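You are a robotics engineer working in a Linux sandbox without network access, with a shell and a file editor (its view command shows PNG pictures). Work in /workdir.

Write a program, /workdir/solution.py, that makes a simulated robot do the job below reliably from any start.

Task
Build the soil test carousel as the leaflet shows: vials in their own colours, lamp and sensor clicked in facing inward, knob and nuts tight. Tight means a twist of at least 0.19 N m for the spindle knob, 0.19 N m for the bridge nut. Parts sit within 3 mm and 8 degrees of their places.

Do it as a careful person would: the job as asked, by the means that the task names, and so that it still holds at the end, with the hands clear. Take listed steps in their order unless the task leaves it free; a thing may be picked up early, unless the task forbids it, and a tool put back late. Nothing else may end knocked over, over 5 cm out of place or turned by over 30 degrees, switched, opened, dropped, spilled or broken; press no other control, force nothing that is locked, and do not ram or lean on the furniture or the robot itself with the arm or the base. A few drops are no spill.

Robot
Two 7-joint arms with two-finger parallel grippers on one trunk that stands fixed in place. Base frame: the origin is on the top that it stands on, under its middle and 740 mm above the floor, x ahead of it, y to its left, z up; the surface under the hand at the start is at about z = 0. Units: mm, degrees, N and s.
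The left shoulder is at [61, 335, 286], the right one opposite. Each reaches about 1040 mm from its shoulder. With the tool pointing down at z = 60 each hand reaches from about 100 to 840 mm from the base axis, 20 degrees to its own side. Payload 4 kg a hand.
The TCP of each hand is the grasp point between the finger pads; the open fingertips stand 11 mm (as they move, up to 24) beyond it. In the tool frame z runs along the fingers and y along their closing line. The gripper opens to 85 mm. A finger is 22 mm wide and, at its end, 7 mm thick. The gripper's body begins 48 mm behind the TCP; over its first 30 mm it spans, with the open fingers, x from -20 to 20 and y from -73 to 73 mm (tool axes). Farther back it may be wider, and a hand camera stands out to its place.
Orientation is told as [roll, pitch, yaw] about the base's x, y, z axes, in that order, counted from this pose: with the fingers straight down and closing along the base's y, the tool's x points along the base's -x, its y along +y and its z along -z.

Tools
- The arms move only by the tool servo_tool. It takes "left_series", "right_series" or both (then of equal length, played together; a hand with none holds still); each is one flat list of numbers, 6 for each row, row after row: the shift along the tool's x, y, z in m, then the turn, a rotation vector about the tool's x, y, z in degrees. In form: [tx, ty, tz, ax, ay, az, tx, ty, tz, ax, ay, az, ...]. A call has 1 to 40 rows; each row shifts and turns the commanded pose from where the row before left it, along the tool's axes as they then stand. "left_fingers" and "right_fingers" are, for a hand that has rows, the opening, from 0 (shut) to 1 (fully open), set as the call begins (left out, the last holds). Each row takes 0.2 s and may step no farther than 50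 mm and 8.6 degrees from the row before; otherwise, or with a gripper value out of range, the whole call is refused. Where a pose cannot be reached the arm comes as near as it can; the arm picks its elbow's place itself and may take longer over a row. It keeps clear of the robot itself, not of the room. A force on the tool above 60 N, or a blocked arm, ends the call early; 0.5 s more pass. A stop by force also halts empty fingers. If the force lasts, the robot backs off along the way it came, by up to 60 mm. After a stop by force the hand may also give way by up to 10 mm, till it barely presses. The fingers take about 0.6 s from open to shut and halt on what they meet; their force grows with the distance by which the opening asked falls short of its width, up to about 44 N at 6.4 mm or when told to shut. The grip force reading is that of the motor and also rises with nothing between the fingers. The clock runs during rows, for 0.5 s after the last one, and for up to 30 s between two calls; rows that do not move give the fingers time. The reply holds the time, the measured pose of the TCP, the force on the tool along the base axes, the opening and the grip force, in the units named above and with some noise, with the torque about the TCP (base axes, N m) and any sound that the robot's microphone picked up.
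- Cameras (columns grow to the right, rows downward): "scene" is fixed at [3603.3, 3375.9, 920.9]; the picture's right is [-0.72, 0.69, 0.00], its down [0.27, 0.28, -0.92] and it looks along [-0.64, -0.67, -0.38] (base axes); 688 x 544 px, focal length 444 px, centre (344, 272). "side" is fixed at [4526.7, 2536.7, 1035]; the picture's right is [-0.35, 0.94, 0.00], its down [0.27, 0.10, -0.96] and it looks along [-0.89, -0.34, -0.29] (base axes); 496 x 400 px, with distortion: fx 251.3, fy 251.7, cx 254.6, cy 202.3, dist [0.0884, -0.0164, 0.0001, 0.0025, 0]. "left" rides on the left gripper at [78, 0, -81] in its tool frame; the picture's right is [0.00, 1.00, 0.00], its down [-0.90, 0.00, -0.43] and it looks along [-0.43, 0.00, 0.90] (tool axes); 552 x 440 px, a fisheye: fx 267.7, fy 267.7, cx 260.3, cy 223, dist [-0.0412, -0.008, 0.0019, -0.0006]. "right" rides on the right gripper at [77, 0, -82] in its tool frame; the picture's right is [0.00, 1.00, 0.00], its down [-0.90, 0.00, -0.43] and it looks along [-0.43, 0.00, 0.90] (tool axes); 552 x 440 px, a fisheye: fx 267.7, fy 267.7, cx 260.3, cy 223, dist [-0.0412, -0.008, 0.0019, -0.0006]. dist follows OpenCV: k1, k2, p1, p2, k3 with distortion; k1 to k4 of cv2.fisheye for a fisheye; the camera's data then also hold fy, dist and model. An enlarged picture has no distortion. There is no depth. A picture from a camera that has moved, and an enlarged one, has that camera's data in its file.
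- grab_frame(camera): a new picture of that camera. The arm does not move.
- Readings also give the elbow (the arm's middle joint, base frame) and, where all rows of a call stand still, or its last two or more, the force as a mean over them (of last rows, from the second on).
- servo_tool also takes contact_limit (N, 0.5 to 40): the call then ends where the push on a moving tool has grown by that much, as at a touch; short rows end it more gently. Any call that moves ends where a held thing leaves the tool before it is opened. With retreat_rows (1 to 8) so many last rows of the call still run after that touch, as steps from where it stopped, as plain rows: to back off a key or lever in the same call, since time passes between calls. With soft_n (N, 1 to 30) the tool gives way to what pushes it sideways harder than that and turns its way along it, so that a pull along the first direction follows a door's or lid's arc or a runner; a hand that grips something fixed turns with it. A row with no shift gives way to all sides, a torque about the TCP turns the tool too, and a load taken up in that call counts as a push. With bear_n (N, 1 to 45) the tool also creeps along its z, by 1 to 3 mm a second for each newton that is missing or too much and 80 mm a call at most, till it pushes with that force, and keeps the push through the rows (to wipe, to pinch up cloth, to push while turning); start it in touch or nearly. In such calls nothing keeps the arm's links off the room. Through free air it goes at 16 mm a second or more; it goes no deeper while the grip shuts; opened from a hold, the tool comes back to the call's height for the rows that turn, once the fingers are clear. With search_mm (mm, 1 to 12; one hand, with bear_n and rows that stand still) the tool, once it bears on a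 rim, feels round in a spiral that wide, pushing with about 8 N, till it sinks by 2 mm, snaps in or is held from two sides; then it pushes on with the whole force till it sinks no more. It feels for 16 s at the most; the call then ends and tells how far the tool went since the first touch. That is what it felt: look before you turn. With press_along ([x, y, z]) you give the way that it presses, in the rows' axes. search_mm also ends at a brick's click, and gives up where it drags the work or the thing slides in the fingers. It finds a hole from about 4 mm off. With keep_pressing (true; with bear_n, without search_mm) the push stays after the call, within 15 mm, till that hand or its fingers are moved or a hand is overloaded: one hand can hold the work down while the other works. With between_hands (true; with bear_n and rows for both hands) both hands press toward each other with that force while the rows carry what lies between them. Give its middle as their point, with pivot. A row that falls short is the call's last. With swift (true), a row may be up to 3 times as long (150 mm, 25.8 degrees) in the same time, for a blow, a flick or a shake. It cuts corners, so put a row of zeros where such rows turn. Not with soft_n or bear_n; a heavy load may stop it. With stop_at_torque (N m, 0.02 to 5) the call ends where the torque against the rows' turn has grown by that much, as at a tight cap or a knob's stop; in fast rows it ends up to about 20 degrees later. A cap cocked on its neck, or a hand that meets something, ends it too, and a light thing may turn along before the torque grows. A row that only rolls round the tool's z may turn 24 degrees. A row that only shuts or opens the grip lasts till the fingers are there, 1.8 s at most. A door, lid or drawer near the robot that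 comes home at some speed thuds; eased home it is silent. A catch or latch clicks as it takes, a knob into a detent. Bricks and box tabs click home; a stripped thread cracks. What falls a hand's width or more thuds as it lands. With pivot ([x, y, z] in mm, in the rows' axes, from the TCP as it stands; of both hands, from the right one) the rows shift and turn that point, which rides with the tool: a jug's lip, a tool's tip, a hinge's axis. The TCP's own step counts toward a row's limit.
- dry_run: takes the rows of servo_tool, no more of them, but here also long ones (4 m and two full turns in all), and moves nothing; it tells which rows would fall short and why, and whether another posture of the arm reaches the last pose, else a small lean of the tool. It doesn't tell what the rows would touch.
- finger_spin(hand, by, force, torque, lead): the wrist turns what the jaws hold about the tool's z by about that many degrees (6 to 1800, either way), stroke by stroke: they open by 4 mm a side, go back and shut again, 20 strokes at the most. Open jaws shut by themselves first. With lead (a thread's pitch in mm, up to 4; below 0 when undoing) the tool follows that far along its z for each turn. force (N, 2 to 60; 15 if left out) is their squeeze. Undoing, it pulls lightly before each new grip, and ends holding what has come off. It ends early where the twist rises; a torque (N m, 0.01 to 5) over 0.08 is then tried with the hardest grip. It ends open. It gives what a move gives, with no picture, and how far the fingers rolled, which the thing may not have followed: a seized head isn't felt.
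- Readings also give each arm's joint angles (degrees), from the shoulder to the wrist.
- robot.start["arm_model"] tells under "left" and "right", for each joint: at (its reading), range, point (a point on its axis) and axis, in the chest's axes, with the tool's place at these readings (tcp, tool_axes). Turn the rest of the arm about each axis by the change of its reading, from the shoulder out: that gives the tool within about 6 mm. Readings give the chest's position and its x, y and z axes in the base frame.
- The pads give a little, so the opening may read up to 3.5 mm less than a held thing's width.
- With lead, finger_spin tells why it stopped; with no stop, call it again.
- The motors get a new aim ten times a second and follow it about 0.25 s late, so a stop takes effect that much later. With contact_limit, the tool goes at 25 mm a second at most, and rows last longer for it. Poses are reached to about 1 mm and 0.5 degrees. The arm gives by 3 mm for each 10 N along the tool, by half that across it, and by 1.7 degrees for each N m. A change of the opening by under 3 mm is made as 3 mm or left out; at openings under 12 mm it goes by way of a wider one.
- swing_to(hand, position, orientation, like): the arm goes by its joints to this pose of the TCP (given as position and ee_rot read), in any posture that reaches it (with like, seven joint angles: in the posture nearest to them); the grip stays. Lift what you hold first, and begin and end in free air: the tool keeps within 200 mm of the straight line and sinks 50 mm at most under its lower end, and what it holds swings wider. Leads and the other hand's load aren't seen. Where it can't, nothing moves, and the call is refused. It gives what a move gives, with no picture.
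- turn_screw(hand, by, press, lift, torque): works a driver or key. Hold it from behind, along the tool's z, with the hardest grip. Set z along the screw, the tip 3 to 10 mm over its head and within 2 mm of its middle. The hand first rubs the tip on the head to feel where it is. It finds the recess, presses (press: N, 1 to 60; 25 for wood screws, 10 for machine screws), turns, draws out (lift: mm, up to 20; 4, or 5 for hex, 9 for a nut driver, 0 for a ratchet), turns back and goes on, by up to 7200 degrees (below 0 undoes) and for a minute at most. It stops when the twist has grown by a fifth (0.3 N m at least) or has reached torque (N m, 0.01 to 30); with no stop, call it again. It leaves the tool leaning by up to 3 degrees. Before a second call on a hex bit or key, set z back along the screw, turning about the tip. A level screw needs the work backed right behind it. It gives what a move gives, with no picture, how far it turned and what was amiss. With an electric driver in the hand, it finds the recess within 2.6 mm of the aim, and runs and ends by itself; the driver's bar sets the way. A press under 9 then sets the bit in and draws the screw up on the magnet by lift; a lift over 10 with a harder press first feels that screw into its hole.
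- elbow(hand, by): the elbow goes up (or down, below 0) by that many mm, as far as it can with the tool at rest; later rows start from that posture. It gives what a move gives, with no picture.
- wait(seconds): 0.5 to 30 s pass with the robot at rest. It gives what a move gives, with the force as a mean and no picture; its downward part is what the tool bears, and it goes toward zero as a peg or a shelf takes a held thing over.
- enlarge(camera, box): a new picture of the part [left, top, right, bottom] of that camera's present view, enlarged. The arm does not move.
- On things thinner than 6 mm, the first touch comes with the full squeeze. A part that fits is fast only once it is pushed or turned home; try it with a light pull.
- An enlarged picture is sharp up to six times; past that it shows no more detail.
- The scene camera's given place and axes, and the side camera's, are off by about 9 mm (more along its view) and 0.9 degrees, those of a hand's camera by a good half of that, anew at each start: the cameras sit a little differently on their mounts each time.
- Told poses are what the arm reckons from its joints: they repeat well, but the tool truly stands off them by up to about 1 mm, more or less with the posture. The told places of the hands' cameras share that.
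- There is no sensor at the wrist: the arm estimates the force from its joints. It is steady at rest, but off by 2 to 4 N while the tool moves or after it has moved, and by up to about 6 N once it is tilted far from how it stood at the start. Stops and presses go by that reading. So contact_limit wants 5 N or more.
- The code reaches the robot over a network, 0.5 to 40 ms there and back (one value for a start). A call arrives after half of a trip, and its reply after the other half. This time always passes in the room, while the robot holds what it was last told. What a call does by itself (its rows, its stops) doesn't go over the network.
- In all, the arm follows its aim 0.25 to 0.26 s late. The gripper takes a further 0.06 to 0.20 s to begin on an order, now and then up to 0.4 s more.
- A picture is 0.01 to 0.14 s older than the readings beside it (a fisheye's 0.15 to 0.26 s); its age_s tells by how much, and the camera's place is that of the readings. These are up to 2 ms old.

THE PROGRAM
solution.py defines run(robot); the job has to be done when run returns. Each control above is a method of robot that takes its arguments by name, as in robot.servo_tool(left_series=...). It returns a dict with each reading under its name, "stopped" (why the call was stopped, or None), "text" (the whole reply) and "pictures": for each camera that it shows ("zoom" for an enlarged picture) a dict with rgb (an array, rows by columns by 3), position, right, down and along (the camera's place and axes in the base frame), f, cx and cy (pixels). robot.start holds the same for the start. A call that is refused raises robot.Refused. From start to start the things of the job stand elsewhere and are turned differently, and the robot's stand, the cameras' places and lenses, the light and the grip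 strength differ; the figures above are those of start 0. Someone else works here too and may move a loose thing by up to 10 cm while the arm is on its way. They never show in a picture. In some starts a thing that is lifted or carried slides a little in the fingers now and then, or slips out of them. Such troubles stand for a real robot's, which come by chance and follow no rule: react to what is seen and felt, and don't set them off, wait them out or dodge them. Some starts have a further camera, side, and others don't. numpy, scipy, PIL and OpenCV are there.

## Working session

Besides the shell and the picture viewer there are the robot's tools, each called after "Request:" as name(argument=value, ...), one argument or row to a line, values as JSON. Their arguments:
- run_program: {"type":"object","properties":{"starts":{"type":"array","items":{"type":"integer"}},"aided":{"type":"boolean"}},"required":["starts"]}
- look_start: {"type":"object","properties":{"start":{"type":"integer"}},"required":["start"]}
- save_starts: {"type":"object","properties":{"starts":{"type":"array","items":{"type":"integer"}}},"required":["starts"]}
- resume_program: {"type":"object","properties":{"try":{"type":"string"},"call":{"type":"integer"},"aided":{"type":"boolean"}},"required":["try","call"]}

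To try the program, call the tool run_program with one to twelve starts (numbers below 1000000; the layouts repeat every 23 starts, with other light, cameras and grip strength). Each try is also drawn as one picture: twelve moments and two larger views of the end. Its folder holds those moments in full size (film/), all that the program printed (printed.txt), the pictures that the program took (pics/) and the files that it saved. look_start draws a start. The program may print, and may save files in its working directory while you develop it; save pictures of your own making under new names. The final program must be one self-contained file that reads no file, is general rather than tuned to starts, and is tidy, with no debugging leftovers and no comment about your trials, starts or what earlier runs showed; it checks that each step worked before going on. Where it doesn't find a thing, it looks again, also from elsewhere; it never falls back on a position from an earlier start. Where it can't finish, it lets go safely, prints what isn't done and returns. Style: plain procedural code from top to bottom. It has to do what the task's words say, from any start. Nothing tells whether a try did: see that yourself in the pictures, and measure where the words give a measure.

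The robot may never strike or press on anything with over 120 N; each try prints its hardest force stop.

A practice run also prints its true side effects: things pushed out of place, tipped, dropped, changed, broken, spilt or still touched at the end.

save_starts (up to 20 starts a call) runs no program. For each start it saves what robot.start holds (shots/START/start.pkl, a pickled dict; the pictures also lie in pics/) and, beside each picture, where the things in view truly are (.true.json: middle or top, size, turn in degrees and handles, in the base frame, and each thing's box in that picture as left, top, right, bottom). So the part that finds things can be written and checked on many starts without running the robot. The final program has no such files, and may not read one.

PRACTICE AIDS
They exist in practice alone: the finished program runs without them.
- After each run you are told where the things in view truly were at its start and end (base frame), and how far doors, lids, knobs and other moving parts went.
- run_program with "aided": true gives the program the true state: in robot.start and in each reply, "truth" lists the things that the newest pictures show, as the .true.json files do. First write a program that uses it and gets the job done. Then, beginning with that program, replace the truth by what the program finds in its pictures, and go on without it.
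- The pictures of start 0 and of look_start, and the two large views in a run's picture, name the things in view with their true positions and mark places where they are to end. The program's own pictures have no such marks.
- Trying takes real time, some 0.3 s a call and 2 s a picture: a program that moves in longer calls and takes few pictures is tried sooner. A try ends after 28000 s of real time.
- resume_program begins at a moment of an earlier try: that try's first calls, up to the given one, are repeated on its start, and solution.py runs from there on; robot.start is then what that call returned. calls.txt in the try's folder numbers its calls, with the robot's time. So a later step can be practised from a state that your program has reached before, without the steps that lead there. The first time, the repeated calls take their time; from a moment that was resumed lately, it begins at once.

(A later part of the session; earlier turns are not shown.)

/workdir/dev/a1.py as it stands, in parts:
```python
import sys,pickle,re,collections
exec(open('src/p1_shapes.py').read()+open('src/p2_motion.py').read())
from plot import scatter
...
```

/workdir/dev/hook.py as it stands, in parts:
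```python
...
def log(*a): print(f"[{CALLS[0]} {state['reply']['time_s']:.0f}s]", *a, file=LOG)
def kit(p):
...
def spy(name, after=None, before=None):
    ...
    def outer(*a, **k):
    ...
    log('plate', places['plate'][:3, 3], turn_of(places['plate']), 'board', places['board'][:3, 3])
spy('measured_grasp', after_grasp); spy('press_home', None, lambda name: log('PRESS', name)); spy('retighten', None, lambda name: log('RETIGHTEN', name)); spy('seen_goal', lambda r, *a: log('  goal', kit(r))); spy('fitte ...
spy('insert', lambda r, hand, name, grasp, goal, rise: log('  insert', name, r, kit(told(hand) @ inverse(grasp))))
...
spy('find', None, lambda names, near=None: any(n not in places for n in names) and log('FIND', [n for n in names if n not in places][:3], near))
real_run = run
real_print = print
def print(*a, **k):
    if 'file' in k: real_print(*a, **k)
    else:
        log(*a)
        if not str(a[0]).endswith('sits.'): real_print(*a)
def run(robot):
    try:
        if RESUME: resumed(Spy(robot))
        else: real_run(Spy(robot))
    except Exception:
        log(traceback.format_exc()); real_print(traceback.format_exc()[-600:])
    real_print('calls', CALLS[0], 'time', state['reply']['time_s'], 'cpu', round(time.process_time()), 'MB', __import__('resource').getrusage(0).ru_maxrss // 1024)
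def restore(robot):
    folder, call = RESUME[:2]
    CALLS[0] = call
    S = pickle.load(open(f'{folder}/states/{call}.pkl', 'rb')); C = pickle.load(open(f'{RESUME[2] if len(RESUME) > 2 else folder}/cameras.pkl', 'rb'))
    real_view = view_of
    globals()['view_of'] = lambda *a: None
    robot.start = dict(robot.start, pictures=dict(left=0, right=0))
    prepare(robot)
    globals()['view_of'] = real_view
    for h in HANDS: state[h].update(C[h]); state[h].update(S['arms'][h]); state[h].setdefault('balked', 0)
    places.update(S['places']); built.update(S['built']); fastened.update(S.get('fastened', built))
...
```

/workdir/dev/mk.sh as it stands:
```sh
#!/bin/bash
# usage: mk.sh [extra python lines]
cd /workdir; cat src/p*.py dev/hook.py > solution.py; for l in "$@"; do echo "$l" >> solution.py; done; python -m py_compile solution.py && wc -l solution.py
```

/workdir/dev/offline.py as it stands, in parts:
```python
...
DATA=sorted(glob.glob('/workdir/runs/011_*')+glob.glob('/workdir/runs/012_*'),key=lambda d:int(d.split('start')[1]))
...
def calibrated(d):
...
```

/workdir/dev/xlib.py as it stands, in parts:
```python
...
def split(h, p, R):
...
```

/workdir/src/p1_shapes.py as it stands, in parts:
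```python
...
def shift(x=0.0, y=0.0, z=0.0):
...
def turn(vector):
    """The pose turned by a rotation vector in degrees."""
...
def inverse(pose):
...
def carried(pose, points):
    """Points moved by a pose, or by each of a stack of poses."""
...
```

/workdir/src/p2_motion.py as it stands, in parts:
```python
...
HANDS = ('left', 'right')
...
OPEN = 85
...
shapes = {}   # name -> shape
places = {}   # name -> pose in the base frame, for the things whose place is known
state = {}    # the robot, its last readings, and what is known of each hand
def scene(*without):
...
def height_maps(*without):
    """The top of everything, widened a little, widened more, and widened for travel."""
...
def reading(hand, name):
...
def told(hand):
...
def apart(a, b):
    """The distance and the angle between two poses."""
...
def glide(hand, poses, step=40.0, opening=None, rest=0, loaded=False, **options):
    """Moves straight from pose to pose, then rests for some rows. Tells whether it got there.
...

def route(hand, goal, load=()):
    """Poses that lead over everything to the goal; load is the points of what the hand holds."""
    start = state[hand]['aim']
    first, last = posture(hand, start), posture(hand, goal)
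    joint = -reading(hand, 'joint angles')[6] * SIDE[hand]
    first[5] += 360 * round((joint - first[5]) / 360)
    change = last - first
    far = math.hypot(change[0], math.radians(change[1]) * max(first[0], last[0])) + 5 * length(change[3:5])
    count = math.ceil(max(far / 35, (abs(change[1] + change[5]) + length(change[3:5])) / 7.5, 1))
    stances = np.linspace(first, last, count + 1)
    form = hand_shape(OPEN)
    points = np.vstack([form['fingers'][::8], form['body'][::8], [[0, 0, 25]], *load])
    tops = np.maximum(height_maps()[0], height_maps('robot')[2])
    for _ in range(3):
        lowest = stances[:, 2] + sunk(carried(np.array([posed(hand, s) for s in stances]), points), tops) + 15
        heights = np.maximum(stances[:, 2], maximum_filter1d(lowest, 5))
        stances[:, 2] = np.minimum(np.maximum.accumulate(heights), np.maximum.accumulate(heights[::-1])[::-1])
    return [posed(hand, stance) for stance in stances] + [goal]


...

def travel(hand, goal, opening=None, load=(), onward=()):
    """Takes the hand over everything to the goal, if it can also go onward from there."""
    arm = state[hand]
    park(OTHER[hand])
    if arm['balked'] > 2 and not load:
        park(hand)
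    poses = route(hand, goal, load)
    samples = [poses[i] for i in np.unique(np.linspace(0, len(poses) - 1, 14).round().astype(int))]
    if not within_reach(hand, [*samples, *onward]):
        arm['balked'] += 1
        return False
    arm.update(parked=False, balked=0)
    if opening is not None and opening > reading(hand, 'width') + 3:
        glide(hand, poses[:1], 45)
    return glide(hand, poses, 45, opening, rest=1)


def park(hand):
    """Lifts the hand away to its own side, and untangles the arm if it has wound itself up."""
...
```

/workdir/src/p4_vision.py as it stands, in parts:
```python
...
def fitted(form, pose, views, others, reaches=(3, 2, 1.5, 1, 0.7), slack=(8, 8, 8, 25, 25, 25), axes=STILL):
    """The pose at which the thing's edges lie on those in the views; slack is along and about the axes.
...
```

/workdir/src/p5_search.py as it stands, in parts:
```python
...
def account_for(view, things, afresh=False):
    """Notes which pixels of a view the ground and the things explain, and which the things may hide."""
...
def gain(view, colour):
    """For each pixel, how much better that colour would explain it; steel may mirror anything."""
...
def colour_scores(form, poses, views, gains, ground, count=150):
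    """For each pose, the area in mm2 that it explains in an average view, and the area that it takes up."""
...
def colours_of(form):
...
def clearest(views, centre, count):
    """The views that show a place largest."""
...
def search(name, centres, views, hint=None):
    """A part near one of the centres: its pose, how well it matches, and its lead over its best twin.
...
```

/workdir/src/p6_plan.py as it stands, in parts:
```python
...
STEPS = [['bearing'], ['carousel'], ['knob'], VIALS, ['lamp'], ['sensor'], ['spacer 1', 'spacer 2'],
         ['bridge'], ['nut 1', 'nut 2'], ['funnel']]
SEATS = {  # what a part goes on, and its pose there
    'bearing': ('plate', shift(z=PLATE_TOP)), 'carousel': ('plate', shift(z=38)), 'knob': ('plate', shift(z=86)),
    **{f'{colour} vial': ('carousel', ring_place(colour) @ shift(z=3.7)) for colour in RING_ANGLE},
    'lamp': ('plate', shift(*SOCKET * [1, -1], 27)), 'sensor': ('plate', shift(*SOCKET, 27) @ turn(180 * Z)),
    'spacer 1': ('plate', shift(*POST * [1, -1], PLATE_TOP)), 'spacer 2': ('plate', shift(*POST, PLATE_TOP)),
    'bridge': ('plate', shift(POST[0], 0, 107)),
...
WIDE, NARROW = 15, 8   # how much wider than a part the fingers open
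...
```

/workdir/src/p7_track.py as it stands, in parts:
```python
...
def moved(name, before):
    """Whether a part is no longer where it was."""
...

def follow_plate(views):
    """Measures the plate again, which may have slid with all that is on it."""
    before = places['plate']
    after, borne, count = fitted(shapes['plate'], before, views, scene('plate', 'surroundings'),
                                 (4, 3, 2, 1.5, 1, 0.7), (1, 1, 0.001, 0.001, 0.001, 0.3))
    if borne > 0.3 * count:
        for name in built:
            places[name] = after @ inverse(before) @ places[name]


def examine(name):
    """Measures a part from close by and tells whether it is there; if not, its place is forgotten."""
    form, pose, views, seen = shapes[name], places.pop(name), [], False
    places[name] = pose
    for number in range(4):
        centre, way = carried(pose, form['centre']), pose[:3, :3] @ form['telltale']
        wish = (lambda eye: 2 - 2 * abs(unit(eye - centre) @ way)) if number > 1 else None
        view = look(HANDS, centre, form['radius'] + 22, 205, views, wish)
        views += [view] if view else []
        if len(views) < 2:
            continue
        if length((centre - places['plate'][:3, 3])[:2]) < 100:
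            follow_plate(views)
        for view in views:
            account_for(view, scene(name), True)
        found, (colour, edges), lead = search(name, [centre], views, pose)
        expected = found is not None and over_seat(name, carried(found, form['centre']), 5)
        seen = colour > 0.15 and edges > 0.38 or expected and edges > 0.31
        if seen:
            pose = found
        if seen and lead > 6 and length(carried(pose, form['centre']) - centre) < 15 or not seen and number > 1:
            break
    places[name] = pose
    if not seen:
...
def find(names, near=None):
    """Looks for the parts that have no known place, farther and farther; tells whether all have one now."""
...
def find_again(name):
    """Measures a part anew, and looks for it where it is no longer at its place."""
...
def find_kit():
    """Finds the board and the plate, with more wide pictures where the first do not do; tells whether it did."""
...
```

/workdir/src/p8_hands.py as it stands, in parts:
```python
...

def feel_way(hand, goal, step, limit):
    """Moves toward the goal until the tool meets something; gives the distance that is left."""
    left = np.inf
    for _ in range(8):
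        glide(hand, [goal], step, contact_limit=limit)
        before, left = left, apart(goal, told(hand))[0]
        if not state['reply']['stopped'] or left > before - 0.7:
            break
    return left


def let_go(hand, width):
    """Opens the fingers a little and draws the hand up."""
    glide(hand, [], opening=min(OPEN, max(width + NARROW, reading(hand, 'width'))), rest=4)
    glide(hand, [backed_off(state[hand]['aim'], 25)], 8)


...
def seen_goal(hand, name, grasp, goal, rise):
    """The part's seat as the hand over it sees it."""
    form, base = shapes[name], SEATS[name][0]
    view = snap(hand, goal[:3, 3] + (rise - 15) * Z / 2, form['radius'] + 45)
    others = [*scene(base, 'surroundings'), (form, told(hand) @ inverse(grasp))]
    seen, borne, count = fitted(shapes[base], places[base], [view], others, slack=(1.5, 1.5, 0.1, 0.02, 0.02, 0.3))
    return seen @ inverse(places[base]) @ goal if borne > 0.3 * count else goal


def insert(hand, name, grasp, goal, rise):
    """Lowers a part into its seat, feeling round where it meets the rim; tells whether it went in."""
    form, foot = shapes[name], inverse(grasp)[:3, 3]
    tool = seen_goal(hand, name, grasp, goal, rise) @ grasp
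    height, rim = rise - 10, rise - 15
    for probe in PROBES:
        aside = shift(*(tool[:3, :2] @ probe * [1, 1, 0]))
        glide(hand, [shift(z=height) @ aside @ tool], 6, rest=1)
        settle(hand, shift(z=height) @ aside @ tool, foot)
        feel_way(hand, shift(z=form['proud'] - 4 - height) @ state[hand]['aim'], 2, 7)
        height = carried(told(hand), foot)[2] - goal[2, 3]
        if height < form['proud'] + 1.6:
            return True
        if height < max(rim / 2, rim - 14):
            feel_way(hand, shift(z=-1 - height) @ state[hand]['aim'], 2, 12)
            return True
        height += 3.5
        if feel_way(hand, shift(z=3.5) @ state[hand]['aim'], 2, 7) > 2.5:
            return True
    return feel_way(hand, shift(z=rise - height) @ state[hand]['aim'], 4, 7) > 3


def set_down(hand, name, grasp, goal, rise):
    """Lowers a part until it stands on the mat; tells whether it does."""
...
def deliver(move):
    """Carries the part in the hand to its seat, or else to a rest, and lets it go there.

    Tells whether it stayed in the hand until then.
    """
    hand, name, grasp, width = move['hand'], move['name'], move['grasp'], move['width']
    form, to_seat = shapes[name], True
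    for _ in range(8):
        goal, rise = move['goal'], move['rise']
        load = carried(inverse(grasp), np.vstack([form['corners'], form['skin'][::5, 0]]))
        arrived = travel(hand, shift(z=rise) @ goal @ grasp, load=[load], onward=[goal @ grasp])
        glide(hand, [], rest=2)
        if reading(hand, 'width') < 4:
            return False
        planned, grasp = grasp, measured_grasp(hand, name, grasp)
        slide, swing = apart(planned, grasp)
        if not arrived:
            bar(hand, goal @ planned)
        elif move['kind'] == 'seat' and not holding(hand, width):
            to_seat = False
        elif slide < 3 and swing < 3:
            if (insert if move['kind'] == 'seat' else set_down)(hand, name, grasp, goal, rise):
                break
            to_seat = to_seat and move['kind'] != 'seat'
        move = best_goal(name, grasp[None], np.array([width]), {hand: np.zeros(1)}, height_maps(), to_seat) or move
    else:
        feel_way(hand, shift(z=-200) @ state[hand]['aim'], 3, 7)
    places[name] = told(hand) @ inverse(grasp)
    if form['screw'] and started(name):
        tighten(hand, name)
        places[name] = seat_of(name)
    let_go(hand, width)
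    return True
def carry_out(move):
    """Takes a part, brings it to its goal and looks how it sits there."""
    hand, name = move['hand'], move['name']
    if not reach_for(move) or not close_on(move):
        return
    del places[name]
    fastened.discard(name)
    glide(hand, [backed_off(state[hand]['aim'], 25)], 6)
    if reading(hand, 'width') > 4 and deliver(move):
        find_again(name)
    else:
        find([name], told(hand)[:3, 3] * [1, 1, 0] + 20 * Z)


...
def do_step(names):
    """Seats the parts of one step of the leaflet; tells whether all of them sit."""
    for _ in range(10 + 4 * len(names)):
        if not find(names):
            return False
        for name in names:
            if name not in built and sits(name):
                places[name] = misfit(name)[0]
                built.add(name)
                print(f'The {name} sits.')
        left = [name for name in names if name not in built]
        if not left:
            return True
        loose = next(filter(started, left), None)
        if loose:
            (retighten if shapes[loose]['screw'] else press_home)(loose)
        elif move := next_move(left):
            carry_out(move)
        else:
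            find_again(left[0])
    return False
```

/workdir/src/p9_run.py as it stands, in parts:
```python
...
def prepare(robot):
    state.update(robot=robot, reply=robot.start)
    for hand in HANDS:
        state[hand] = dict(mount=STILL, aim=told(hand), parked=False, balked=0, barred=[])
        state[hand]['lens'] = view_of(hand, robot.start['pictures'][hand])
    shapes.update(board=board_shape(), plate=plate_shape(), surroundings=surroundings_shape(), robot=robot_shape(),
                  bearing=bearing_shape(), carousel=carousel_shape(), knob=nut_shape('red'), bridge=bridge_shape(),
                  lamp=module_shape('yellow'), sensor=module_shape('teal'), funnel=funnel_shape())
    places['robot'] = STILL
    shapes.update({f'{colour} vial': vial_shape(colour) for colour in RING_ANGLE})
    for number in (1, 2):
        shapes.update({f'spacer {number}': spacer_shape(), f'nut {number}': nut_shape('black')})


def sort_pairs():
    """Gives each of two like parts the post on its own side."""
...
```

```bash
cd /workdir; python - <<'E'
import re,glob,collections
r=collections.defaultdict(list)
for f in glob.glob('runs/020*/log.txt')+glob.glob('runs/017*/log.txt'):
    cur=''
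    for l in open(f):
        m=re.search(r'MOVE (.*?) (left|right)',l)
        if m: cur=re.sub(r'.* vial','vial',m[1]).split(' ')[0]
        m=re.search(r'fit (seen_goal|follow_plate|drift_of) (\d+)/(\d+)',l)
        if m: r[m[1],cur if m[1]!='follow_plate' else ''].append(round(int(m[2])/max(1,int(m[3])),2))
for k in sorted(r): print(k,len(r[k]),sorted(r[k])[:7],sorted(r[k])[len(r[k])//2])
E
for s in 48 55 58 60; do python dev/sum.py runs/020_start$s | cut -c1-150; done
```

```text
('drift_of', 'bearing') 13 [0.55, 0.57, 0.58, 0.59, 0.59, 0.6, 0.6] 0.6
('drift_of', 'bridge') 9 [0.51, 0.54, 0.58, 0.59, 0.6, 0.6, 0.64] 0.6
('drift_of', 'carousel') 11 [0.59, 0.68, 0.68, 0.69, 0.7, 0.71, 0.71] 0.71
('drift_of', 'funnel') 8 [0.73, 0.74, 0.74, 0.75, 0.76, 0.77, 0.79] 0.76
('drift_of', 'knob') 11 [0.51, 0.62, 0.63, 0.63, 0.63, 0.64, 0.64] 0.64
('drift_of', 'lamp') 24 [0.48, 0.56, 0.57, 0.57, 0.61, 0.61, 0.61] 0.64
('drift_of', 'nut') 20 [0.3, 0.41, 0.42, 0.43, 0.45, 0.45, 0.46] 0.47
('drift_of', 'sensor') 29 [0.5, 0.5, 0.51, 0.51, 0.56, 0.57, 0.57] 0.66
('drift_of', 'spacer') 18 [0.48, 0.49, 0.51, 0.52, 0.53, 0.53, 0.53] 0.55
('drift_of', 'vial') 68 [0.56, 0.56, 0.57, 0.58, 0.58, 0.59, 0.59] 0.64
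('follow_plate', '') 192 [0.35, 0.4, 0.4, 0.4, 0.42, 0.44, 0.44] 0.57
('seen_goal', 'bearing') 10 [0.41, 0.48, 0.48, 0.48, 0.51, 0.53, 0.53] 0.53
('seen_goal', 'bridge') 7 [0.52, 0.59, 0.6, 0.61, 0.61, 0.62, 0.66] 0.61
('seen_goal', 'carousel') 10 [0.62, 0.62, 0.64, 0.64, 0.65, 0.65, 0.66] 0.65
('seen_goal', 'funnel') 7 [0.5, 0.52, 0.56, 0.56, 0.58, 0.59, 0.59] 0.56
('seen_goal', 'knob') 10 [0.29, 0.48, 0.51, 0.54, 0.6, 0.62, 0.62] 0.62
('seen_goal', 'lamp') 9 [0.47, 0.48, 0.49, 0.51, 0.52, 0.56, 0.58] 0.52
('seen_goal', 'nut') 14 [0.48, 0.51, 0.51, 0.51, 0.52, 0.52, 0.55] 0.55
('seen_goal', 'sensor') 10 [0.27, 0.45, 0.48, 0.49, 0.51, 0.56, 0.58] 0.56
('seen_goal', 'spacer') 17 [0.45, 0.46, 0.5, 0.51, 0.51, 0.51, 0.51] 0.54
('seen_goal', 'vial') 60 [0.57, 0.59, 0.6, 0.6, 0.61, 0.61, 0.61] 0.65
== runs/020_start48 {'yellow vial': 4, 'lamp': 3, 'sensor': 3, 'funnel': 2}
    | [2 9s] SWING right [-68.5, 6.6, 0.4, 97.8, -0.1, 75.3, 38.6] None
   [458 921s]   grasp yellow vial 44/64 x1.6 y-0.0 z4.7 a7.2
   yellow vial | [483 958s]     l [ 16.5 -43.8 169.6] [-0.3, 8.3, 123.4] w 0.0 stopped in row 8 (left hand): the held thing left the tool; the command
   yellow vial | [484 962s] FIND ['yellow vial'] [544.6 205.3  20. ]
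   [586 1129s]   grasp lamp 48/72 x2.2 y-0.4 z-3.2 a0.1
   [714 1333s]   grasp sensor 74/162 x1.9 y0.0 z0.2 a-0.3
   [762 1400s]   grasp spacer 1 50/93 x-1.2 y0.6 z-0.6 a8.8
   [794 1454s]   grasp spacer 2 43/110 x-0.3 y-0.1 z-0.8 a-4.7
   [798 1462s]   grasp spacer 2 45/109 x-0.4 y0.3 z0.2 a-2.6
   [860 1552s]   grasp nut 1 31/71 x-1.6 y-0.2 z1.9 a-1.1
   dry refusals 0 | ['[969 2101s] The carousel is built.']
== runs/020_start55 {'bearing': 2, 'lamp': 3, 'sensor': 2, 'nut 2': 2}
    | [2 9s] SWING right [-66.1, 6.9, 3.1, 97.6, -0.5, 75.6, 39.4] None
   [308 506s]   grasp knob 40/77 x-1.3 y0.0 z1.2 a-0.6
   [563 1068s]   grasp lamp 75/140 x-1.7 y0.1 z0.1 a-0.8
   [639 1177s]   grasp sensor 47/65 x-3.4 y-0.3 z2.5 a6.6
   [670 1224s]   grasp sensor 48/71 x-1.0 y0.5 z1.5 a0.0
   [719 1292s]   grasp spacer 1 56/110 x-0.5 y-0.1 z-0.4 a-4.3
   [817 1434s]   grasp nut 1 28/72 x-0.8 y0.1 z4.0 a-1.0
   nut 2 | [848 1673s]   BAR left (48.8,404.3,32.1 t180.0)
   dry refusals 0 | ['[919 1951s] The carousel is built.']
== runs/020_start58 {'yellow vial': 2, 'lamp': 3, 'sensor': 2}
   [345 767s]   misfit yellow vial [ 4.1 -2.4  0. ]
   [537 1048s]   grasp lamp 49/72 x2.4 y-0.7 z0.2 a-0.8
   sensor | [593 1132s] SWING right [-67.7, 6.8, 1.0, 97.5, 0.1, 75.7, 38.8] None
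   [680 1277s]   grasp spacer 1 58/111 x-2.3 y-0.0 z0.9 a10.2
   [806 1677s]   grasp nut 2 29/77 x-0.1 y-0.4 z2.0 a-0.8
   dry refusals 0 | ['[859 1935s] The carousel is built.']
== runs/020_start60 {'lamp': 2, 'sensor': 5}
   [239 386s]   misfit bearing [ 1.1 -2.1  0. ]
   [548 1046s]   grasp sensor 50/66 x-2.3 y-0.4 z1.1 a-0.0
   sensor | [573 1081s]     r [  27.  -241.2   65.1] [-18.2, 34.2, -133.1] w 0.0 stopped in row 21 (right hand): the held thing left the tool; the com
   sensor | [574 1087s] FIND ['sensor'] [ 616.  -441.1   20. ]
   [631 1168s]   grasp sensor 33/56 x2.0 y-0.3 z0.2 a-1.0
   [654 1201s]   grasp sensor 48/70 x-0.3 y0.5 z1.3 a0.1
   [736 1325s]   grasp spacer 2 47/97 x-0.5 y0.5 z1.0 a-2.6
   [767 1374s]   grasp bridge 126/213 x-0.5 y-0.6 z0.8 a-2.6
   dry refusals 0 | ['[881 1906s] The carousel is built.']
```

```bash
cd /workdir; python - <<'E'
def edit(p,*pairs):
    s=open(p).read()
    for a,b in pairs:
        assert s.count(a)==1,(p,a,s.count(a))
        s=s.replace(a,b)
    open(p,'w').write(s)
edit('src/p2_motion.py',
('''def route(hand, goal, load=()):
    """Poses that lead over everything to the goal; load is the points of what the hand holds."""''','''def route(hand, goal):
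    """Poses that lead the hand and its load over everything to the goal."""'''),
("[[0, 0, 25]], *load])","[[0, 0, 25]], *state[hand]['load']])"),
('''def travel(hand, goal, opening=None, load=(), onward=()):
    """Takes the hand over everything to the goal, if it can also go onward from there."""''','''def travel(hand, goal, opening=None, onward=()):
    """Takes the hand over everything to the goal, if it can also go onward from there; a load stays in it."""'''),
("""    if arm['balked'] > 2 and not load:
        park(hand)
    poses = route(hand, goal, load)
""","""    if arm['load']:
        opening = None
    elif arm['balked'] > 2:
        park(hand)
    poses = route(hand, goal)
"""))
edit('src/p7_track.py',
('''def follow_plate(views):
    """Measures the plate again, which may have slid with all that is on it."""
    before = places['plate']
    after, borne, count = fitted(shapes['plate'], before, views, scene('plate', 'surroundings'),
                                 (4, 3, 2, 1.5, 1, 0.7), (1, 1, 0.001, 0.001, 0.001, 0.3))
    if borne > 0.3 * count:
        for name in built:
            places[name] = after @ inverse(before) @ places[name]
''','''def follow_plate(views):
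    """Measures the plate again, which may have slid with all that is on it; tells whether it is there."""
    after, borne, count = fitted(shapes['plate'], places['plate'], views, scene('plate', 'surroundings'),
                                 (4, 3, 2, 1.5, 1, 0.7), (1, 1, 0.001, 0.001, 0.001, 0.3))
    if borne > 0.3 * count:
        shift_built(after)
    return borne > 0.3 * count


def shift_built(plate):
    motion = plate @ inverse(places['plate'])
    for name in built:
        places[name] = motion @ places[name]


def find_plate():
    """Looks for the plate round its last place, in case it has been moved."""
    form, last = shapes['plate'], places['plate']
    views = sweep([last[:3, 3]], 200, 320, 3)
    if len(views) < 2:
        return
    for view in views:
        account_for(view, scene(*built), True)
    gains = [np.array([gain(view, colour) for colour in colours_of(form)]) for view in views]
    grid = np.array([last @ shift(x, y) @ turn(yaw * Z) for yaw in range(-40, 41, 8)
                     for x in range(-108, 109, 12) for y in range(-108, 109, 12)])
    scores = colour_scores(form, grid, views, gains, [height_maps(*built)[0]] * 2)[0]
    fits = [fitted(form, pose, views, scene(*built, 'surroundings'), (12, 10, 8, 6, 4, 3, 2, 1.5, 1, 0.7),
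                   (20, 20, 0.001, 0.001, 0.001, 10)) for pose in [last, *grid[np.argsort(-scores)[:4]]]]
    shift_built(max(fits, key=lambda fit: fit[1])[0])
    if not follow_plate(views):
        shift_built(last)
'''))
edit('src/p8_hands.py',
('''    glide(hand, [], opening=min(OPEN, max(width + NARROW, reading(hand, 'width'))), rest=4)
''','''    glide(hand, [], opening=min(OPEN, max(width + NARROW, reading(hand, 'width'))), rest=4)
    state[hand]['load'] = []
'''),
('''    """The part's seat as the hand over it sees it."""''','''    """The part's seat as the hand over it sees it; None where it does not see it."""'''),
("if borne > 0.3 * count else goal","if borne > 0.3 * count else None"),
("    tool = seen_goal(hand, name, grasp, goal, rise) @ grasp\n    height, rim = rise - 10, rise - 15\n","    tool, height, rim = goal @ grasp, rise - 10, rise - 15\n"),
('''    form, to_seat = shapes[name], True
    for _ in range(8):
        goal, rise = move['goal'], move['rise']
        load = carried(inverse(grasp), np.vstack([form['corners'], form['skin'][::5, 0]]))
        arrived = travel(hand, shift(z=rise) @ goal @ grasp, load=[load], onward=[goal @ grasp])
        glide(hand, [], rest=2)
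        if reading(hand, 'width') < 4:
            return False
''','''    form, to_seat, searched = shapes[name], True, False
    for _ in range(10):
        goal, rise = move['goal'], move['rise']
        state[hand]['load'] = [carried(inverse(grasp), np.vstack([form['corners'], form['skin'][::5, 0]]))]
        arrived = travel(hand, shift(z=rise) @ goal @ grasp, onward=[goal @ grasp])
        glide(hand, [], rest=2)
        if reading(hand, 'width') < 4:
            state[hand]['load'] = []
            return False
'''),
('''        elif slide < 3 and swing < 3:
            if (insert if move['kind'] == 'seat' else set_down)(hand, name, grasp, goal, rise):
                break
            to_seat = to_seat and move['kind'] != 'seat'
''','''        elif slide < 3 and swing < 3 and move['kind'] != 'seat':
            if set_down(hand, name, grasp, goal, rise):
                break
        elif slide < 3 and swing < 3:
            seen = seen_goal(hand, name, grasp, goal, rise)
            if seen is None and not searched:
                find_plate()
                searched = True
            elif insert(hand, name, grasp, goal if seen is None else seen, rise):
                break
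            else:
                to_seat = False
'''),
('''def feel_way(''','''def lift_bars():
    for hand in HANDS:
        state[hand]['barred'].clear()


def feel_way('''),
('''    if reading(hand, 'width') > 4 and deliver(move):
        find_again(name)
''','''    if reading(hand, 'width') > 4 and deliver(move):
        lift_bars()
        find_again(name)
'''),
('''    for _ in range(10 + 4 * len(names)):
''','''    stuck = 0
    for _ in range(18 + 4 * len(names)):
'''),
('''        else:
            find_again(left[0])
    return False''','''        elif stuck < 3:
            stuck += 1
            lift_bars()
            find_again(left[0])
        else:
            break
    return False'''))
edit('src/p9_run.py',
("barred=[])","barred=[], load=[])"),
('''def run(robot):
    prepare(robot)
    if find_kit():
        find(list(SEATS))
        sort_pairs()
        for step in STEPS:
            if not do_step(step):
                break
    for hand in HANDS:
        park(hand)
    undone''','''def build():
    if find_kit():
        find(list(SEATS))
        sort_pairs()
        for step in STEPS:
            if not do_step(step):
                return


def clear_hands():
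    """Lowers what a hand still holds until it touches, lets it go, and takes both hands away."""
    for hand in HANDS:
        state[hand]['aim'] = told(hand)
        if reading(hand, 'grip_force') > 10 and reading(hand, 'width') > 4:
            feel_way(hand, shift(z=-400) @ state[hand]['aim'], 3, 7)
            let_go(hand, reading(hand, 'width'))
    for hand in HANDS:
        park(hand)


def run(robot):
    prepare(robot)
    for stage in (build, clear_hands):
        try:
            stage()
        except (robot.Refused, ValueError, IndexError, KeyError) as trouble:
            print(f'Stopped early: {trouble!r}')
    undone'''))
E
sed -i "s/state\[h\].setdefault('balked', 0)/state[h].setdefault('balked', 0); state[h]['load'] = []/" dev/hook.py
python - <<'E'
p='/workdir/dev/hook.py'; s=open(p).read()
s=s.replace("spy('seen_goal', lambda r, *a: log('  goal', kit(r)))","spy('seen_goal', lambda r, *a: log('  goal', 'UNSEEN' if r is None else kit(r))); spy('find_plate', lambda r: log('FIND plate', places['plate'][:3, 3]))")
s=s.replace("real_run = run\n","""real_run = run
real_build = build
def build():
    try: real_build()
    except Exception:
        log(traceback.format_exc()); real_print(traceback.format_exc()[-600:]); raise
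""")
open(p,'w').write(s)
E
grep -n "grip_force" runs/020_start58/calls.txt | head -3; head -5 runs/020_start58/calls.txt | cut -c1-200
cat > dev/a4.py <<'E'
exec(open('/workdir/dev/offline.py').read())
rng=np.random.default_rng(0)
for d in DATA[::2]:
    L=calibrated(d); true=places['plate'].copy()
    vs=[v for v in L['views'] if v['tag']=='survey']
    vs=clearest(vs,true[:3,3],3)
    sweep=lambda *a,**k: vs
    for k in range(2):
        places['plate']=true@shift(*rng.uniform(-70,70,2))@turn(rng.uniform(-25,25)*Z); t=time.time()
        find_plate(); print(d[-8:],len(vs),np.round(apart(places['plate'],true),1),round(time.time()-t,1))
E
OMP_NUM_THREADS=1 timeout 550 python dev/a4.py
```

```text
1 8.7 s servo_tool
2 8.7 s dry_run
3 11.9 s servo_tool
4 12.0 s enlarge
5 12.0 s dry_run
1_start0 3 [0. 0.] 1.1
1_start0 3 [0. 0.] 1.0
2_start2 3 [0.1 0. ] 1.0
2_start2 3 [0.1 0. ] 1.0
2_start4 3 [0.3 0. ] 1.0
2_start4 3 [0.3 0. ] 0.9
2_start7 3 [0.5 0.1] 0.9
2_start7 3 [0.5 0.1] 0.8
_start10 3 [0.  0.1] 0.9
_start10 3 [0.  0.1] 0.9
_start13 3 [0.2 0. ] 1.0
_start13 3 [0.2 0. ] 1.0
_start19 3 [0.6 0. ] 0.9
_start19 3 [0.6 0. ] 0.9
```

```bash
cd /workdir; python - <<'E'
p='src/p9_run.py'; s=open(p).read()
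s=s.replace("if reading(hand, 'grip_force') > 10 and reading(hand, 'width') > 4:","if state[hand]['load']:")
open(p,'w').write(s)
E
dev/mk.sh; python -m pyflakes solution.py 2>/dev/null | head; du -sh runs; df -h . | tail -1
```

```text
1968 solution.py
3.7G	runs
/dev/vda        252G  5.3G   76G   7% /
```

Request:
run_program(
  starts=[79,82,73,74,76,77],
)

```text
start 79: the program ran to its end; ended at 2068 s after 946 calls; force stops 0; side effects: none; picture: runs/022_start79/film.png
truly, at the start (base frame, mm): spindle bearing middle [513.0, 69.0, 17.0], turned -112.0 degrees; vial carousel middle [715.0, 119.0, 35.0], turned -176.0 degrees; red vial middle [343.0, 127.0, 37.0], turned -70.0 degrees; orange vial middle [223.0, 345.0, 37.0], turned 101.0 degrees; yellow vial middle [247.0, 68.0, 37.0], turned -1.0 degrees; green vial middle [144.0, 387.0, 9.0], turned -174.0 degrees; blue vial middle [107.0, 152.0, 26.0], turned 172.0 degrees; purple vial middle [145.0, 176.0, 37.0], turned 34.0 degrees; long spacer middle [815.0, 100.0, 52.0], turned -180.0 degrees; long spacer middle [185.0, 100.0, 52.0], turned -180.0 degrees; funnel bridge middle [272.0, 175.0, 29.0], turned -180.0 degrees; feed funnel middle [133.0, 63.0, 26.0], turned 1.0 degrees; spindle knob middle [792.0, 369.0, 12.0], turned 52.0 degrees; test lamp middle [883.0, 207.0, 15.0], turned -102.0 degrees; colour sensor middle [102.0, 234.0, 13.0], turned 24.0 degrees; bridge nut middle [900.0, 347.0, 12.0], turned 167.0 degrees
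truly, at the end (base frame, mm): spindle bearing middle [500.0, 187.0, 32.0], turned 45.0 degrees; vial carousel middle [500.0, 188.0, 62.0], turned 179.0 degrees; red vial middle [499.0, 150.0, 68.0], turned 147.0 degrees; orange vial middle [466.0, 169.0, 68.0], turned -73.0 degrees; yellow vial middle [467.0, 208.0, 68.0], turned -28.0 degrees; green vial middle [500.0, 227.0, 68.0], turned -84.0 degrees; blue vial middle [534.0, 208.0, 68.0], turned -81.0 degrees; purple vial middle [534.0, 168.0, 68.0], turned 67.0 degrees; long spacer middle [574.0, 149.0, 66.0], turned -98.0 degrees; long spacer middle [426.0, 148.0, 66.0], turned 163.0 degrees; funnel bridge middle [500.0, 149.0, 111.0], turned 180.0 degrees; feed funnel middle [500.0, 150.0, 125.0], turned 24.0 degrees; spindle knob middle [500.0, 188.0, 98.0], turned 155.0 degrees; test lamp middle [576.0, 214.0, 53.0], turned 180.0 degrees; colour sensor middle [425.0, 214.0, 53.0], turned 180.0 degrees; bridge nut middle [574.0, 149.0, 127.0], turned 117.0 degrees
The carousel is built.
calls 946 time 2067.7 cpu 138 MB 495

start 82: the program ran to its end; ended at 2045 s after 950 calls; force stops 0; side effects: none; picture: runs/022_start82/film.png
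truly, at the start (base frame, mm): spindle bearing middle [404.0, 336.0, 17.0], turned 120.0 degrees; vial carousel middle [685.0, 125.0, 35.0], turned -155.0 degrees; red vial middle [141.0, 209.0, 37.0], turned 129.0 degrees; orange vial middle [356.0, 116.0, 37.0], turned -17.0 degrees; yellow vial middle [114.0, 256.0, 9.0], turned 90.0 degrees; green vial middle [248.0, 357.0, 37.0], turned -66.0 degrees; blue vial middle [96.0, 231.0, 26.0], turned 93.0 degrees; purple vial middle [319.0, 341.0, 37.0], turned 135.0 degrees; long spacer middle [815.0, 100.0, 52.0], turned 180.0 degrees; long spacer middle [185.0, 100.0, 52.0], turned 180.0 degrees; funnel bridge middle [272.0, 175.0, 29.0], turned 180.0 degrees; feed funnel middle [262.0, 83.0, 26.0], turned 38.0 degrees; spindle knob middle [708.0, 373.0, 12.0], turned -168.0 degrees; test lamp middle [909.0, 260.0, 15.0], turned 25.0 degrees; colour sensor middle [170.0, 59.0, 24.0], turned 162.0 degrees; bridge nut middle [859.0, 245.0, 23.0], turned 164.0 degrees
truly, at the end (base frame, mm): spindle bearing middle [501.0, 188.0, 32.0], turned 95.0 degrees; vial carousel middle [501.0, 188.0, 62.0], turned 179.0 degrees; red vial middle [500.0, 149.0, 68.0], turned 89.0 degrees; orange vial middle [467.0, 169.0, 68.0], turned 134.0 degrees; yellow vial middle [467.0, 208.0, 68.0], turned -110.0 degrees; green vial middle [501.0, 227.0, 68.0], turned 47.0 degrees; blue vial middle [535.0, 208.0, 68.0], turned -152.0 degrees; purple vial middle [535.0, 168.0, 68.0], turned -155.0 degrees; long spacer middle [575.0, 148.0, 66.0], turned -89.0 degrees; long spacer middle [427.0, 149.0, 66.0], turned -167.0 degrees; funnel bridge middle [501.0, 148.0, 111.0], turned 180.0 degrees; feed funnel middle [501.0,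 148.0, 125.0], turned -155.0 degrees; spindle knob middle [501.0, 188.0, 98.0], turned -144.0 degrees; test lamp middle [576.0, 214.0, 53.0], turned 180.0 degrees; colour sensor middle [425.0, 214.0, 53.0], turned 180.0 degrees; bridge nut middle [574.0, 149.0, 127.0], turned 167.0 degrees
The carousel is built.
calls 950 time 2044.7 cpu 144 MB 498

start 73: the program ran to its end; ended at 1811 s after 814 calls; force stops 0; side effects: none; picture: runs/022_start73/film.png
truly, at the start (base frame, mm): spindle bearing middle [715.0, 14.0, 17.0], turned -43.0 degrees; vial carousel middle [744.0, -171.0, 35.0], turned -165.0 degrees; red vial middle [475.0, 259.0, 37.0], turned -152.0 degrees; orange vial middle [503.0, 37.0, 37.0], turned -8.0 degrees; yellow vial middle [619.0, 32.0, 37.0], turned -161.0 degrees; green vial middle [662.0, 208.0, 37.0], turned -125.0 degrees; blue vial middle [561.0, 274.0, 26.0], turned -34.0 degrees; purple vial middle [453.0, 34.0, 37.0], turned -27.0 degrees; long spacer middle [500.0, -415.0, 52.0], turned 90.0 degrees; long spacer middle [500.0, 215.0, 52.0], turned 90.0 degrees; funnel bridge middle [575.0, 128.0, 29.0], turned 90.0 degrees; feed funnel middle [674.0, 276.0, 26.0], turned 22.0 degrees; spindle knob middle [751.0, -277.0, 23.0], turned 161.0 degrees; test lamp middle [648.0, -504.0, 15.0], turned 174.0 degrees; colour sensor middle [683.0, 95.0, 37.0], turned 180.0 degrees; bridge nut middle [733.0, -359.0, 23.0], turned 2.0 degrees
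truly, at the end (base frame, mm): spindle bearing middle [588.0, -100.0, 32.0], turned -104.0 degrees; vial carousel middle [589.0, -100.0, 62.0], turned 89.0 degrees; red vial middle [550.0, -99.0, 68.0], turned -83.0 degrees; orange vial middle [570.0, -66.0, 68.0], turned -139.0 degrees; yellow vial middle [609.0, -66.0, 68.0], turned 165.0 degrees; green vial middle [628.0, -101.0, 68.0], turned -30.0 degrees; blue vial middle [608.0, -134.0, 68.0], turned -115.0 degrees; purple vial middle [569.0, -134.0, 68.0], turned -107.0 degrees; long spacer middle [549.0, -174.0, 66.0], turned 63.0 degrees; long spacer middle [550.0, -26.0, 66.0], turned -139.0 degrees; funnel bridge middle [550.0, -100.0, 111.0], turned 90.0 degrees; feed funnel middle [550.0, -100.0, 125.0], turned 94.0 degrees; spindle knob middle [588.0, -100.0, 98.0], turned 65.0 degrees; test lamp middle [614.0, -175.0, 53.0], turned 90.0 degrees; colour sensor middle [614.0, -24.0, 53.0], turned 90.0 degrees; bridge nut middle [549.0, -174.0, 127.0], turned -91.0 degrees
The carousel is built.
calls 814 time 1811.2 cpu 135 MB 495

start 74: the program ran to its end; ended at 2191 s after 1038 calls; force stops 0; side effects: none; picture: runs/022_start74/film.png
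truly, at the start (base frame, mm): spindle bearing middle [674.0, 27.0, 12.0], turned 168.0 degrees; vial carousel middle [425.0, -235.0, 35.0], turned 115.0 degrees; red vial middle [348.0, 252.0, 37.0], turned -37.0 degrees; orange vial middle [607.0, 343.0, 9.0], turned -178.0 degrees; yellow vial middle [693.0, 139.0, 9.0], turned -91.0 degrees; green vial middle [513.0, 151.0, 37.0], turned -117.0 degrees; blue vial middle [434.0, 231.0, 37.0], turned 99.0 degrees; purple vial middle [373.0, 201.0, 37.0], turned 136.0 degrees; long spacer middle [400.0, -365.0, 52.0], turned 90.0 degrees; long spacer middle [400.0, 265.0, 52.0], turned 90.0 degrees; funnel bridge middle [475.0, 178.0, 29.0], turned 90.0 degrees; feed funnel middle [462.0, 359.0, 26.0], turned -23.0 degrees; spindle knob middle [438.0, -360.0, 23.0], turned -168.0 degrees; test lamp middle [490.0, -366.0, 26.0], turned 3.0 degrees; colour sensor middle [372.0, 329.0, 15.0], turned 90.0 degrees; bridge nut middle [558.0, -321.0, 23.0], turned 48.0 degrees
truly, at the end (base frame, mm): spindle bearing middle [488.0, -49.0, 32.0], turned 9.0 degrees; vial carousel middle [488.0, -49.0, 62.0], turned 89.0 degrees; red vial middle [450.0, -49.0, 68.0], turned 5.0 degrees; orange vial middle [469.0, -16.0, 68.0], turned 76.0 degrees; yellow vial middle [508.0, -17.0, 68.0], turned 113.0 degrees; green vial middle [528.0, -50.0, 68.0], turned -112.0 degrees; blue vial middle [507.0, -83.0, 68.0], turned 86.0 degrees; purple vial middle [468.0, -83.0, 68.0], turned 107.0 degrees; long spacer middle [449.0, -124.0, 66.0], turned -4.0 degrees; long spacer middle [449.0, 25.0, 66.0], turned 53.0 degrees; funnel bridge middle [449.0, -49.0, 111.0], turned 90.0 degrees; feed funnel middle [449.0, -50.0,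 125.0], turned 177.0 degrees; spindle knob middle [488.0, -49.0, 98.0], turned 70.0 degrees; test lamp middle [514.0, -125.0, 53.0], turned 90.0 degrees; colour sensor middle [514.0, 26.0, 53.0], turned 90.0 degrees; bridge nut middle [449.0, -124.0, 127.0], turned -69.0 degrees
The carousel is built.
calls 1038 time 2190.8 cpu 167 MB 495

start 76: the program ran to its end; ended at 2134 s after 1026 calls; force stops 0; side effects: none; picture: runs/022_start76/film.png
truly, at the start (base frame, mm): spindle bearing middle [759.0, -75.0, 17.0], turned 34.0 degrees; vial carousel middle [525.0, -385.0, 35.0], turned 115.0 degrees; red vial middle [658.0, 121.0, 37.0], turned 44.0 degrees; orange vial middle [795.0, -9.0, 9.0], turned -86.0 degrees; yellow vial middle [532.0, 76.0, 37.0], turned 29.0 degrees; green vial middle [565.0, 205.0, 26.0], turned 167.0 degrees; blue vial middle [507.0, 229.0, 9.0], turned -14.0 degrees; purple vial middle [467.0, 89.0, 37.0], turned 137.0 degrees; long spacer middle [500.0, -515.0, 52.0], turned 90.0 degrees; long spacer middle [500.0, 115.0, 52.0], turned 90.0 degrees; funnel bridge middle [575.0, 28.0, 29.0], turned 90.0 degrees; feed funnel middle [465.0, -53.0, 37.0], turned -5.0 degrees; spindle knob middle [659.0, -395.0, 23.0], turned -82.0 degrees; test lamp middle [692.0, -591.0, 15.0], turned -74.0 degrees; colour sensor middle [673.0, 182.0, 14.0], turned -53.0 degrees; bridge nut middle [656.0, -491.0, 23.0], turned -170.0 degrees
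truly, at the end (base frame, mm): spindle bearing middle [588.0, -200.0, 32.0], turned 175.0 degrees; vial carousel middle [589.0, -200.0, 62.0], turned 89.0 degrees; red vial middle [550.0, -199.0, 68.0], turned 80.0 degrees; orange vial middle [570.0, -166.0, 68.0], turned -92.0 degrees; yellow vial middle [609.0, -167.0, 68.0], turned 159.0 degrees; green vial middle [628.0, -202.0, 68.0], turned 118.0 degrees; blue vial middle [608.0, -235.0, 68.0], turned 38.0 degrees; purple vial middle [569.0, -233.0, 68.0], turned 146.0 degrees; long spacer middle [549.0, -275.0, 66.0], turned -121.0 degrees; long spacer middle [549.0, -127.0, 66.0], turned 173.0 degrees; funnel bridge middle [550.0, -201.0, 111.0], turned -90.0 degrees; feed funnel middle [550.0, -201.0, 125.0], turned 169.0 degrees; spindle knob middle [588.0, -200.0, 98.0], turned 176.0 degrees; test lamp middle [614.0, -276.0, 53.0], turned 90.0 degrees; colour sensor middle [615.0, -125.0, 53.0], turned 90.0 degrees; bridge nut middle [549.0, -274.0, 127.0], turned -142.0 degrees
The carousel is built.
calls 1026 time 2133.8 cpu 148 MB 491

start 77: the program ran to its end; ended at 2039 s after 962 calls; force stops 0; side effects: none; picture: runs/022_start77/film.png
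truly, at the start (base frame, mm): spindle bearing middle [496.0, 163.0, 17.0], turned -44.0 degrees; vial carousel middle [596.0, -204.0, 35.0], turned 105.0 degrees; red vial middle [151.0, 187.0, 26.0], turned -2.0 degrees; orange vial middle [423.0, 190.0, 37.0], turned 146.0 degrees; yellow vial middle [286.0, 348.0, 26.0], turned 154.0 degrees; green vial middle [335.0, 370.0, 26.0], turned -172.0 degrees; blue vial middle [465.0, 251.0, 37.0], turned 71.0 degrees; purple vial middle [182.0, 108.0, 37.0], turned -10.0 degrees; long spacer middle [647.0, -294.0, 52.0], turned 135.0 degrees; long spacer middle [202.0, 152.0, 52.0], turned 135.0 degrees; funnel bridge middle [316.0, 143.0, 29.0], turned 135.0 degrees; feed funnel middle [250.0, 76.0, 37.0], turned -68.0 degrees; spindle knob middle [649.0, -44.0, 23.0], turned 69.0 degrees; test lamp middle [752.0, -287.0, 15.0], turned -35.0 degrees; colour sensor middle [428.0, 341.0, 15.0], turned 72.0 degrees; bridge nut middle [713.0, -108.0, 23.0], turned -168.0 degrees
truly, at the end (base frame, mm): spindle bearing middle [486.0, -9.0, 32.0], turned -55.0 degrees; vial carousel middle [487.0, -9.0, 62.0], turned 134.0 degrees; red vial middle [458.0, -36.0, 68.0], turned -91.0 degrees; orange vial middle [449.0, 2.0, 68.0], turned -113.0 degrees; yellow vial middle [477.0, 30.0, 68.0], turned 44.0 degrees; green vial middle [515.0, 19.0, 68.0], turned -123.0 degrees; blue vial middle [525.0, -19.0, 68.0], turned -167.0 degrees; purple vial middle [496.0, -46.0, 68.0], turned -4.0 degrees; long spacer middle [510.0, -88.0, 66.0], turned 76.0 degrees; long spacer middle [407.0, 16.0, 66.0], turned 164.0 degrees; funnel bridge middle [459.0, -36.0, 111.0], turned 135.0 degrees; feed funnel middle [460.0, -37.0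, 125.0], turned 78.0 degrees; spindle knob middle [486.0, -9.0, 98.0], turned -69.0 degrees; test lamp middle [558.0, -44.0, 53.0], turned 135.0 degrees; colour sensor middle [452.0, 63.0, 53.0], turned 135.0 degrees; bridge nut middle [511.0, -89.0, 127.0], turned -111.0 degrees
The carousel is built.
calls 962 time 2038.7 cpu 130 MB 497
```

```bash
cd /workdir; cp -r src src_022; python dev/sum.py runs/022_start* | cut -c1-160; cat runs/022_start79/printed.txt | head -20
```

```text
== runs/022_start73 {'bearing': 2, 'lamp': 3}
   [365 768s]   grasp orange vial 84/146 x-0.5 y0.1 z-1.7 a-0.8
   [439 878s]   misfit green vial [ 2.3 -1.5  0. ]
   dry refusals 0 | ['[814 1811s] The carousel is built.']
== runs/022_start74 {'bearing': 2, 'orange vial': 2, 'yellow vial': 3, 'lamp': 3, 'sensor': 2, 'spacer 1': 3}
   [190 312s]   grasp bearing 55/94 x1.1 y0.5 z-1.3 a-0.6
   [355 738s]   misfit green vial [0.6 1.9 0. ]
   [462 915s]   grasp orange vial 46/63 x1.9 y0.2 z1.5 a-0.4
   orange vial | [477 944s] SWING left [-69.6, 6.9, -1.3, 97.4, 0.4, 75.7, 38.1] None
   [520 1016s]   grasp yellow vial 75/125 x0.3 y-0.1 z1.8 a1.1
   [599 1145s]   grasp lamp 106/207 x-0.5 y-0.2 z2.2 a2.8
   [771 1410s]   grasp spacer 1 25/110 x-0.5 y0.0 z-0.1 a0.3
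   spacer 1 | [799 1453s] FIND ['spacer 1'] [ 459.   -137.81   78.45]
   [864 1559s]   grasp spacer 1 26/44 x-0.9 y-0.2 z5.5 a3.7
   [1021 2164s]   grasp funnel 88/143 x1.9 y0.4 z0.1 a-0.2
   dry refusals 0 | ['[1038 2191s] The carousel is built.']
== runs/022_start76 {'bearing': 2, 'red vial': 2, 'purple vial': 2, 'blue vial': 2, 'orange vial': 3, 'lamp': 3, 'sensor': 3, 'nut 2': 2}
   [263 386s]   misfit bearing [ 0.5 -2.7  0. ]
   [366 719s]   misfit green vial [0.9 1.7 0. ]
   red vial | [404 789s]   BAR left (68.0,319.2,54.0 t170.0)
   purple vial | [444 858s]   BAR right (-125.5,287.5,66.4 t170.0)
   [624 1131s]   grasp lamp 52/83 x0.6 y0.6 z1.3 a0.0
   [647 1168s]   grasp lamp 36/57 x1.1 y0.2 z1.4 a0.5
   [717 1273s]   grasp sensor 44/55 x-0.1 y-0.4 z4.1 a-1.4
   sensor | [731 1300s] SWING left [-68.7, 7.0, 0.1, 97.3, -0.1, 76.0, 38.7] None
   sensor | [748 1327s]     r [ -45.1 -206.6   98.9] [0.0, 10.0, 135.4] w 0.0 stopped in row 5 (right hand): the held thing left the tool; the commanded pose is
   sensor | [748 1329s] FIND ['sensor'] [ 543.  -406.9   20. ]
   dry refusals 0 | ['[1026 2134s] The carousel is built.']
== runs/022_start77 {'lamp': 3, 'sensor': 3}
   [703 1279s]   grasp sensor 35/53 x1.9 y0.4 z0.4 a-1.1
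   dry refusals 0 | ['[962 2039s] The carousel is built.']
== runs/022_start79 {'knob': 2, 'green vial': 2, 'lamp': 3, 'sensor': 2, 'nut 1': 2, 'nut 2': 2}
    | [2 8s] SWING right [-65.9, 6.8, 3.1, 97.7, -0.4, 75.4, 39.1] None
   [196 360s]   grasp bearing 53/117 x-1.5 y0.1 z1.4 a1.6
   [208 375s]   misfit bearing [ 2.  54.4  0. ]
   [472 970s]   grasp green vial 35/64 x1.0 y-0.1 z1.1 a11.1
   [476 977s]   grasp green vial 37/66 x-1.0 y-0.7 z1.2 a-12.0
   sensor | [622 1191s] SWING left [-69.2, 7.1, -0.4, 97.3, -0.1, 75.8, 38.6] None
   [639 1228s]   grasp sensor 65/83 x0.6 y0.5 z-1.2 a0.5
   dry refusals 0 | ['[946 2068s] The carousel is built.']
== runs/022_start82 {'blue vial': 2, 'yellow vial': 3, 'lamp': 2, 'sensor': 2, 'nut 1': 2, 'nut 2': 2, 'funnel': 3}
    | [2 8s] SWING right [-68.8, 7.0, 0.2, 97.3, -0.3, 75.9, 39.0] None
   [400 830s]   grasp red vial 76/148 x0.2 y-0.2 z1.5 a-0.6
   [428 876s]   grasp blue vial 80/133 x-0.3 y0.6 z-1.7 a-2.5
   [485 960s]   grasp yellow vial 65/106 x-3.9 y-0.4 z4.8 a-0.4
   [512 1001s]   grasp yellow vial 64/106 x3.1 y0.1 z0.9 a-0.9
   [572 1086s]   grasp lamp 76/126 x-1.6 y0.5 z1.1 a-0.2
   [831 1665s]   misfit nut 1 [ 0.5 -0.9  3.5]
   [846 1686s]   grasp nut 2 45/90 x-1.6 y-0.1 z1.8 a0.4
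   funnel | [892 1950s]   BAR right (-107.5,259.5,45.4 t165.3)
   dry refusals 0 | ['[950 2045s] The carousel is built.']
The carousel is built.
calls 946 time 2067.7 cpu 138 MB 495
```

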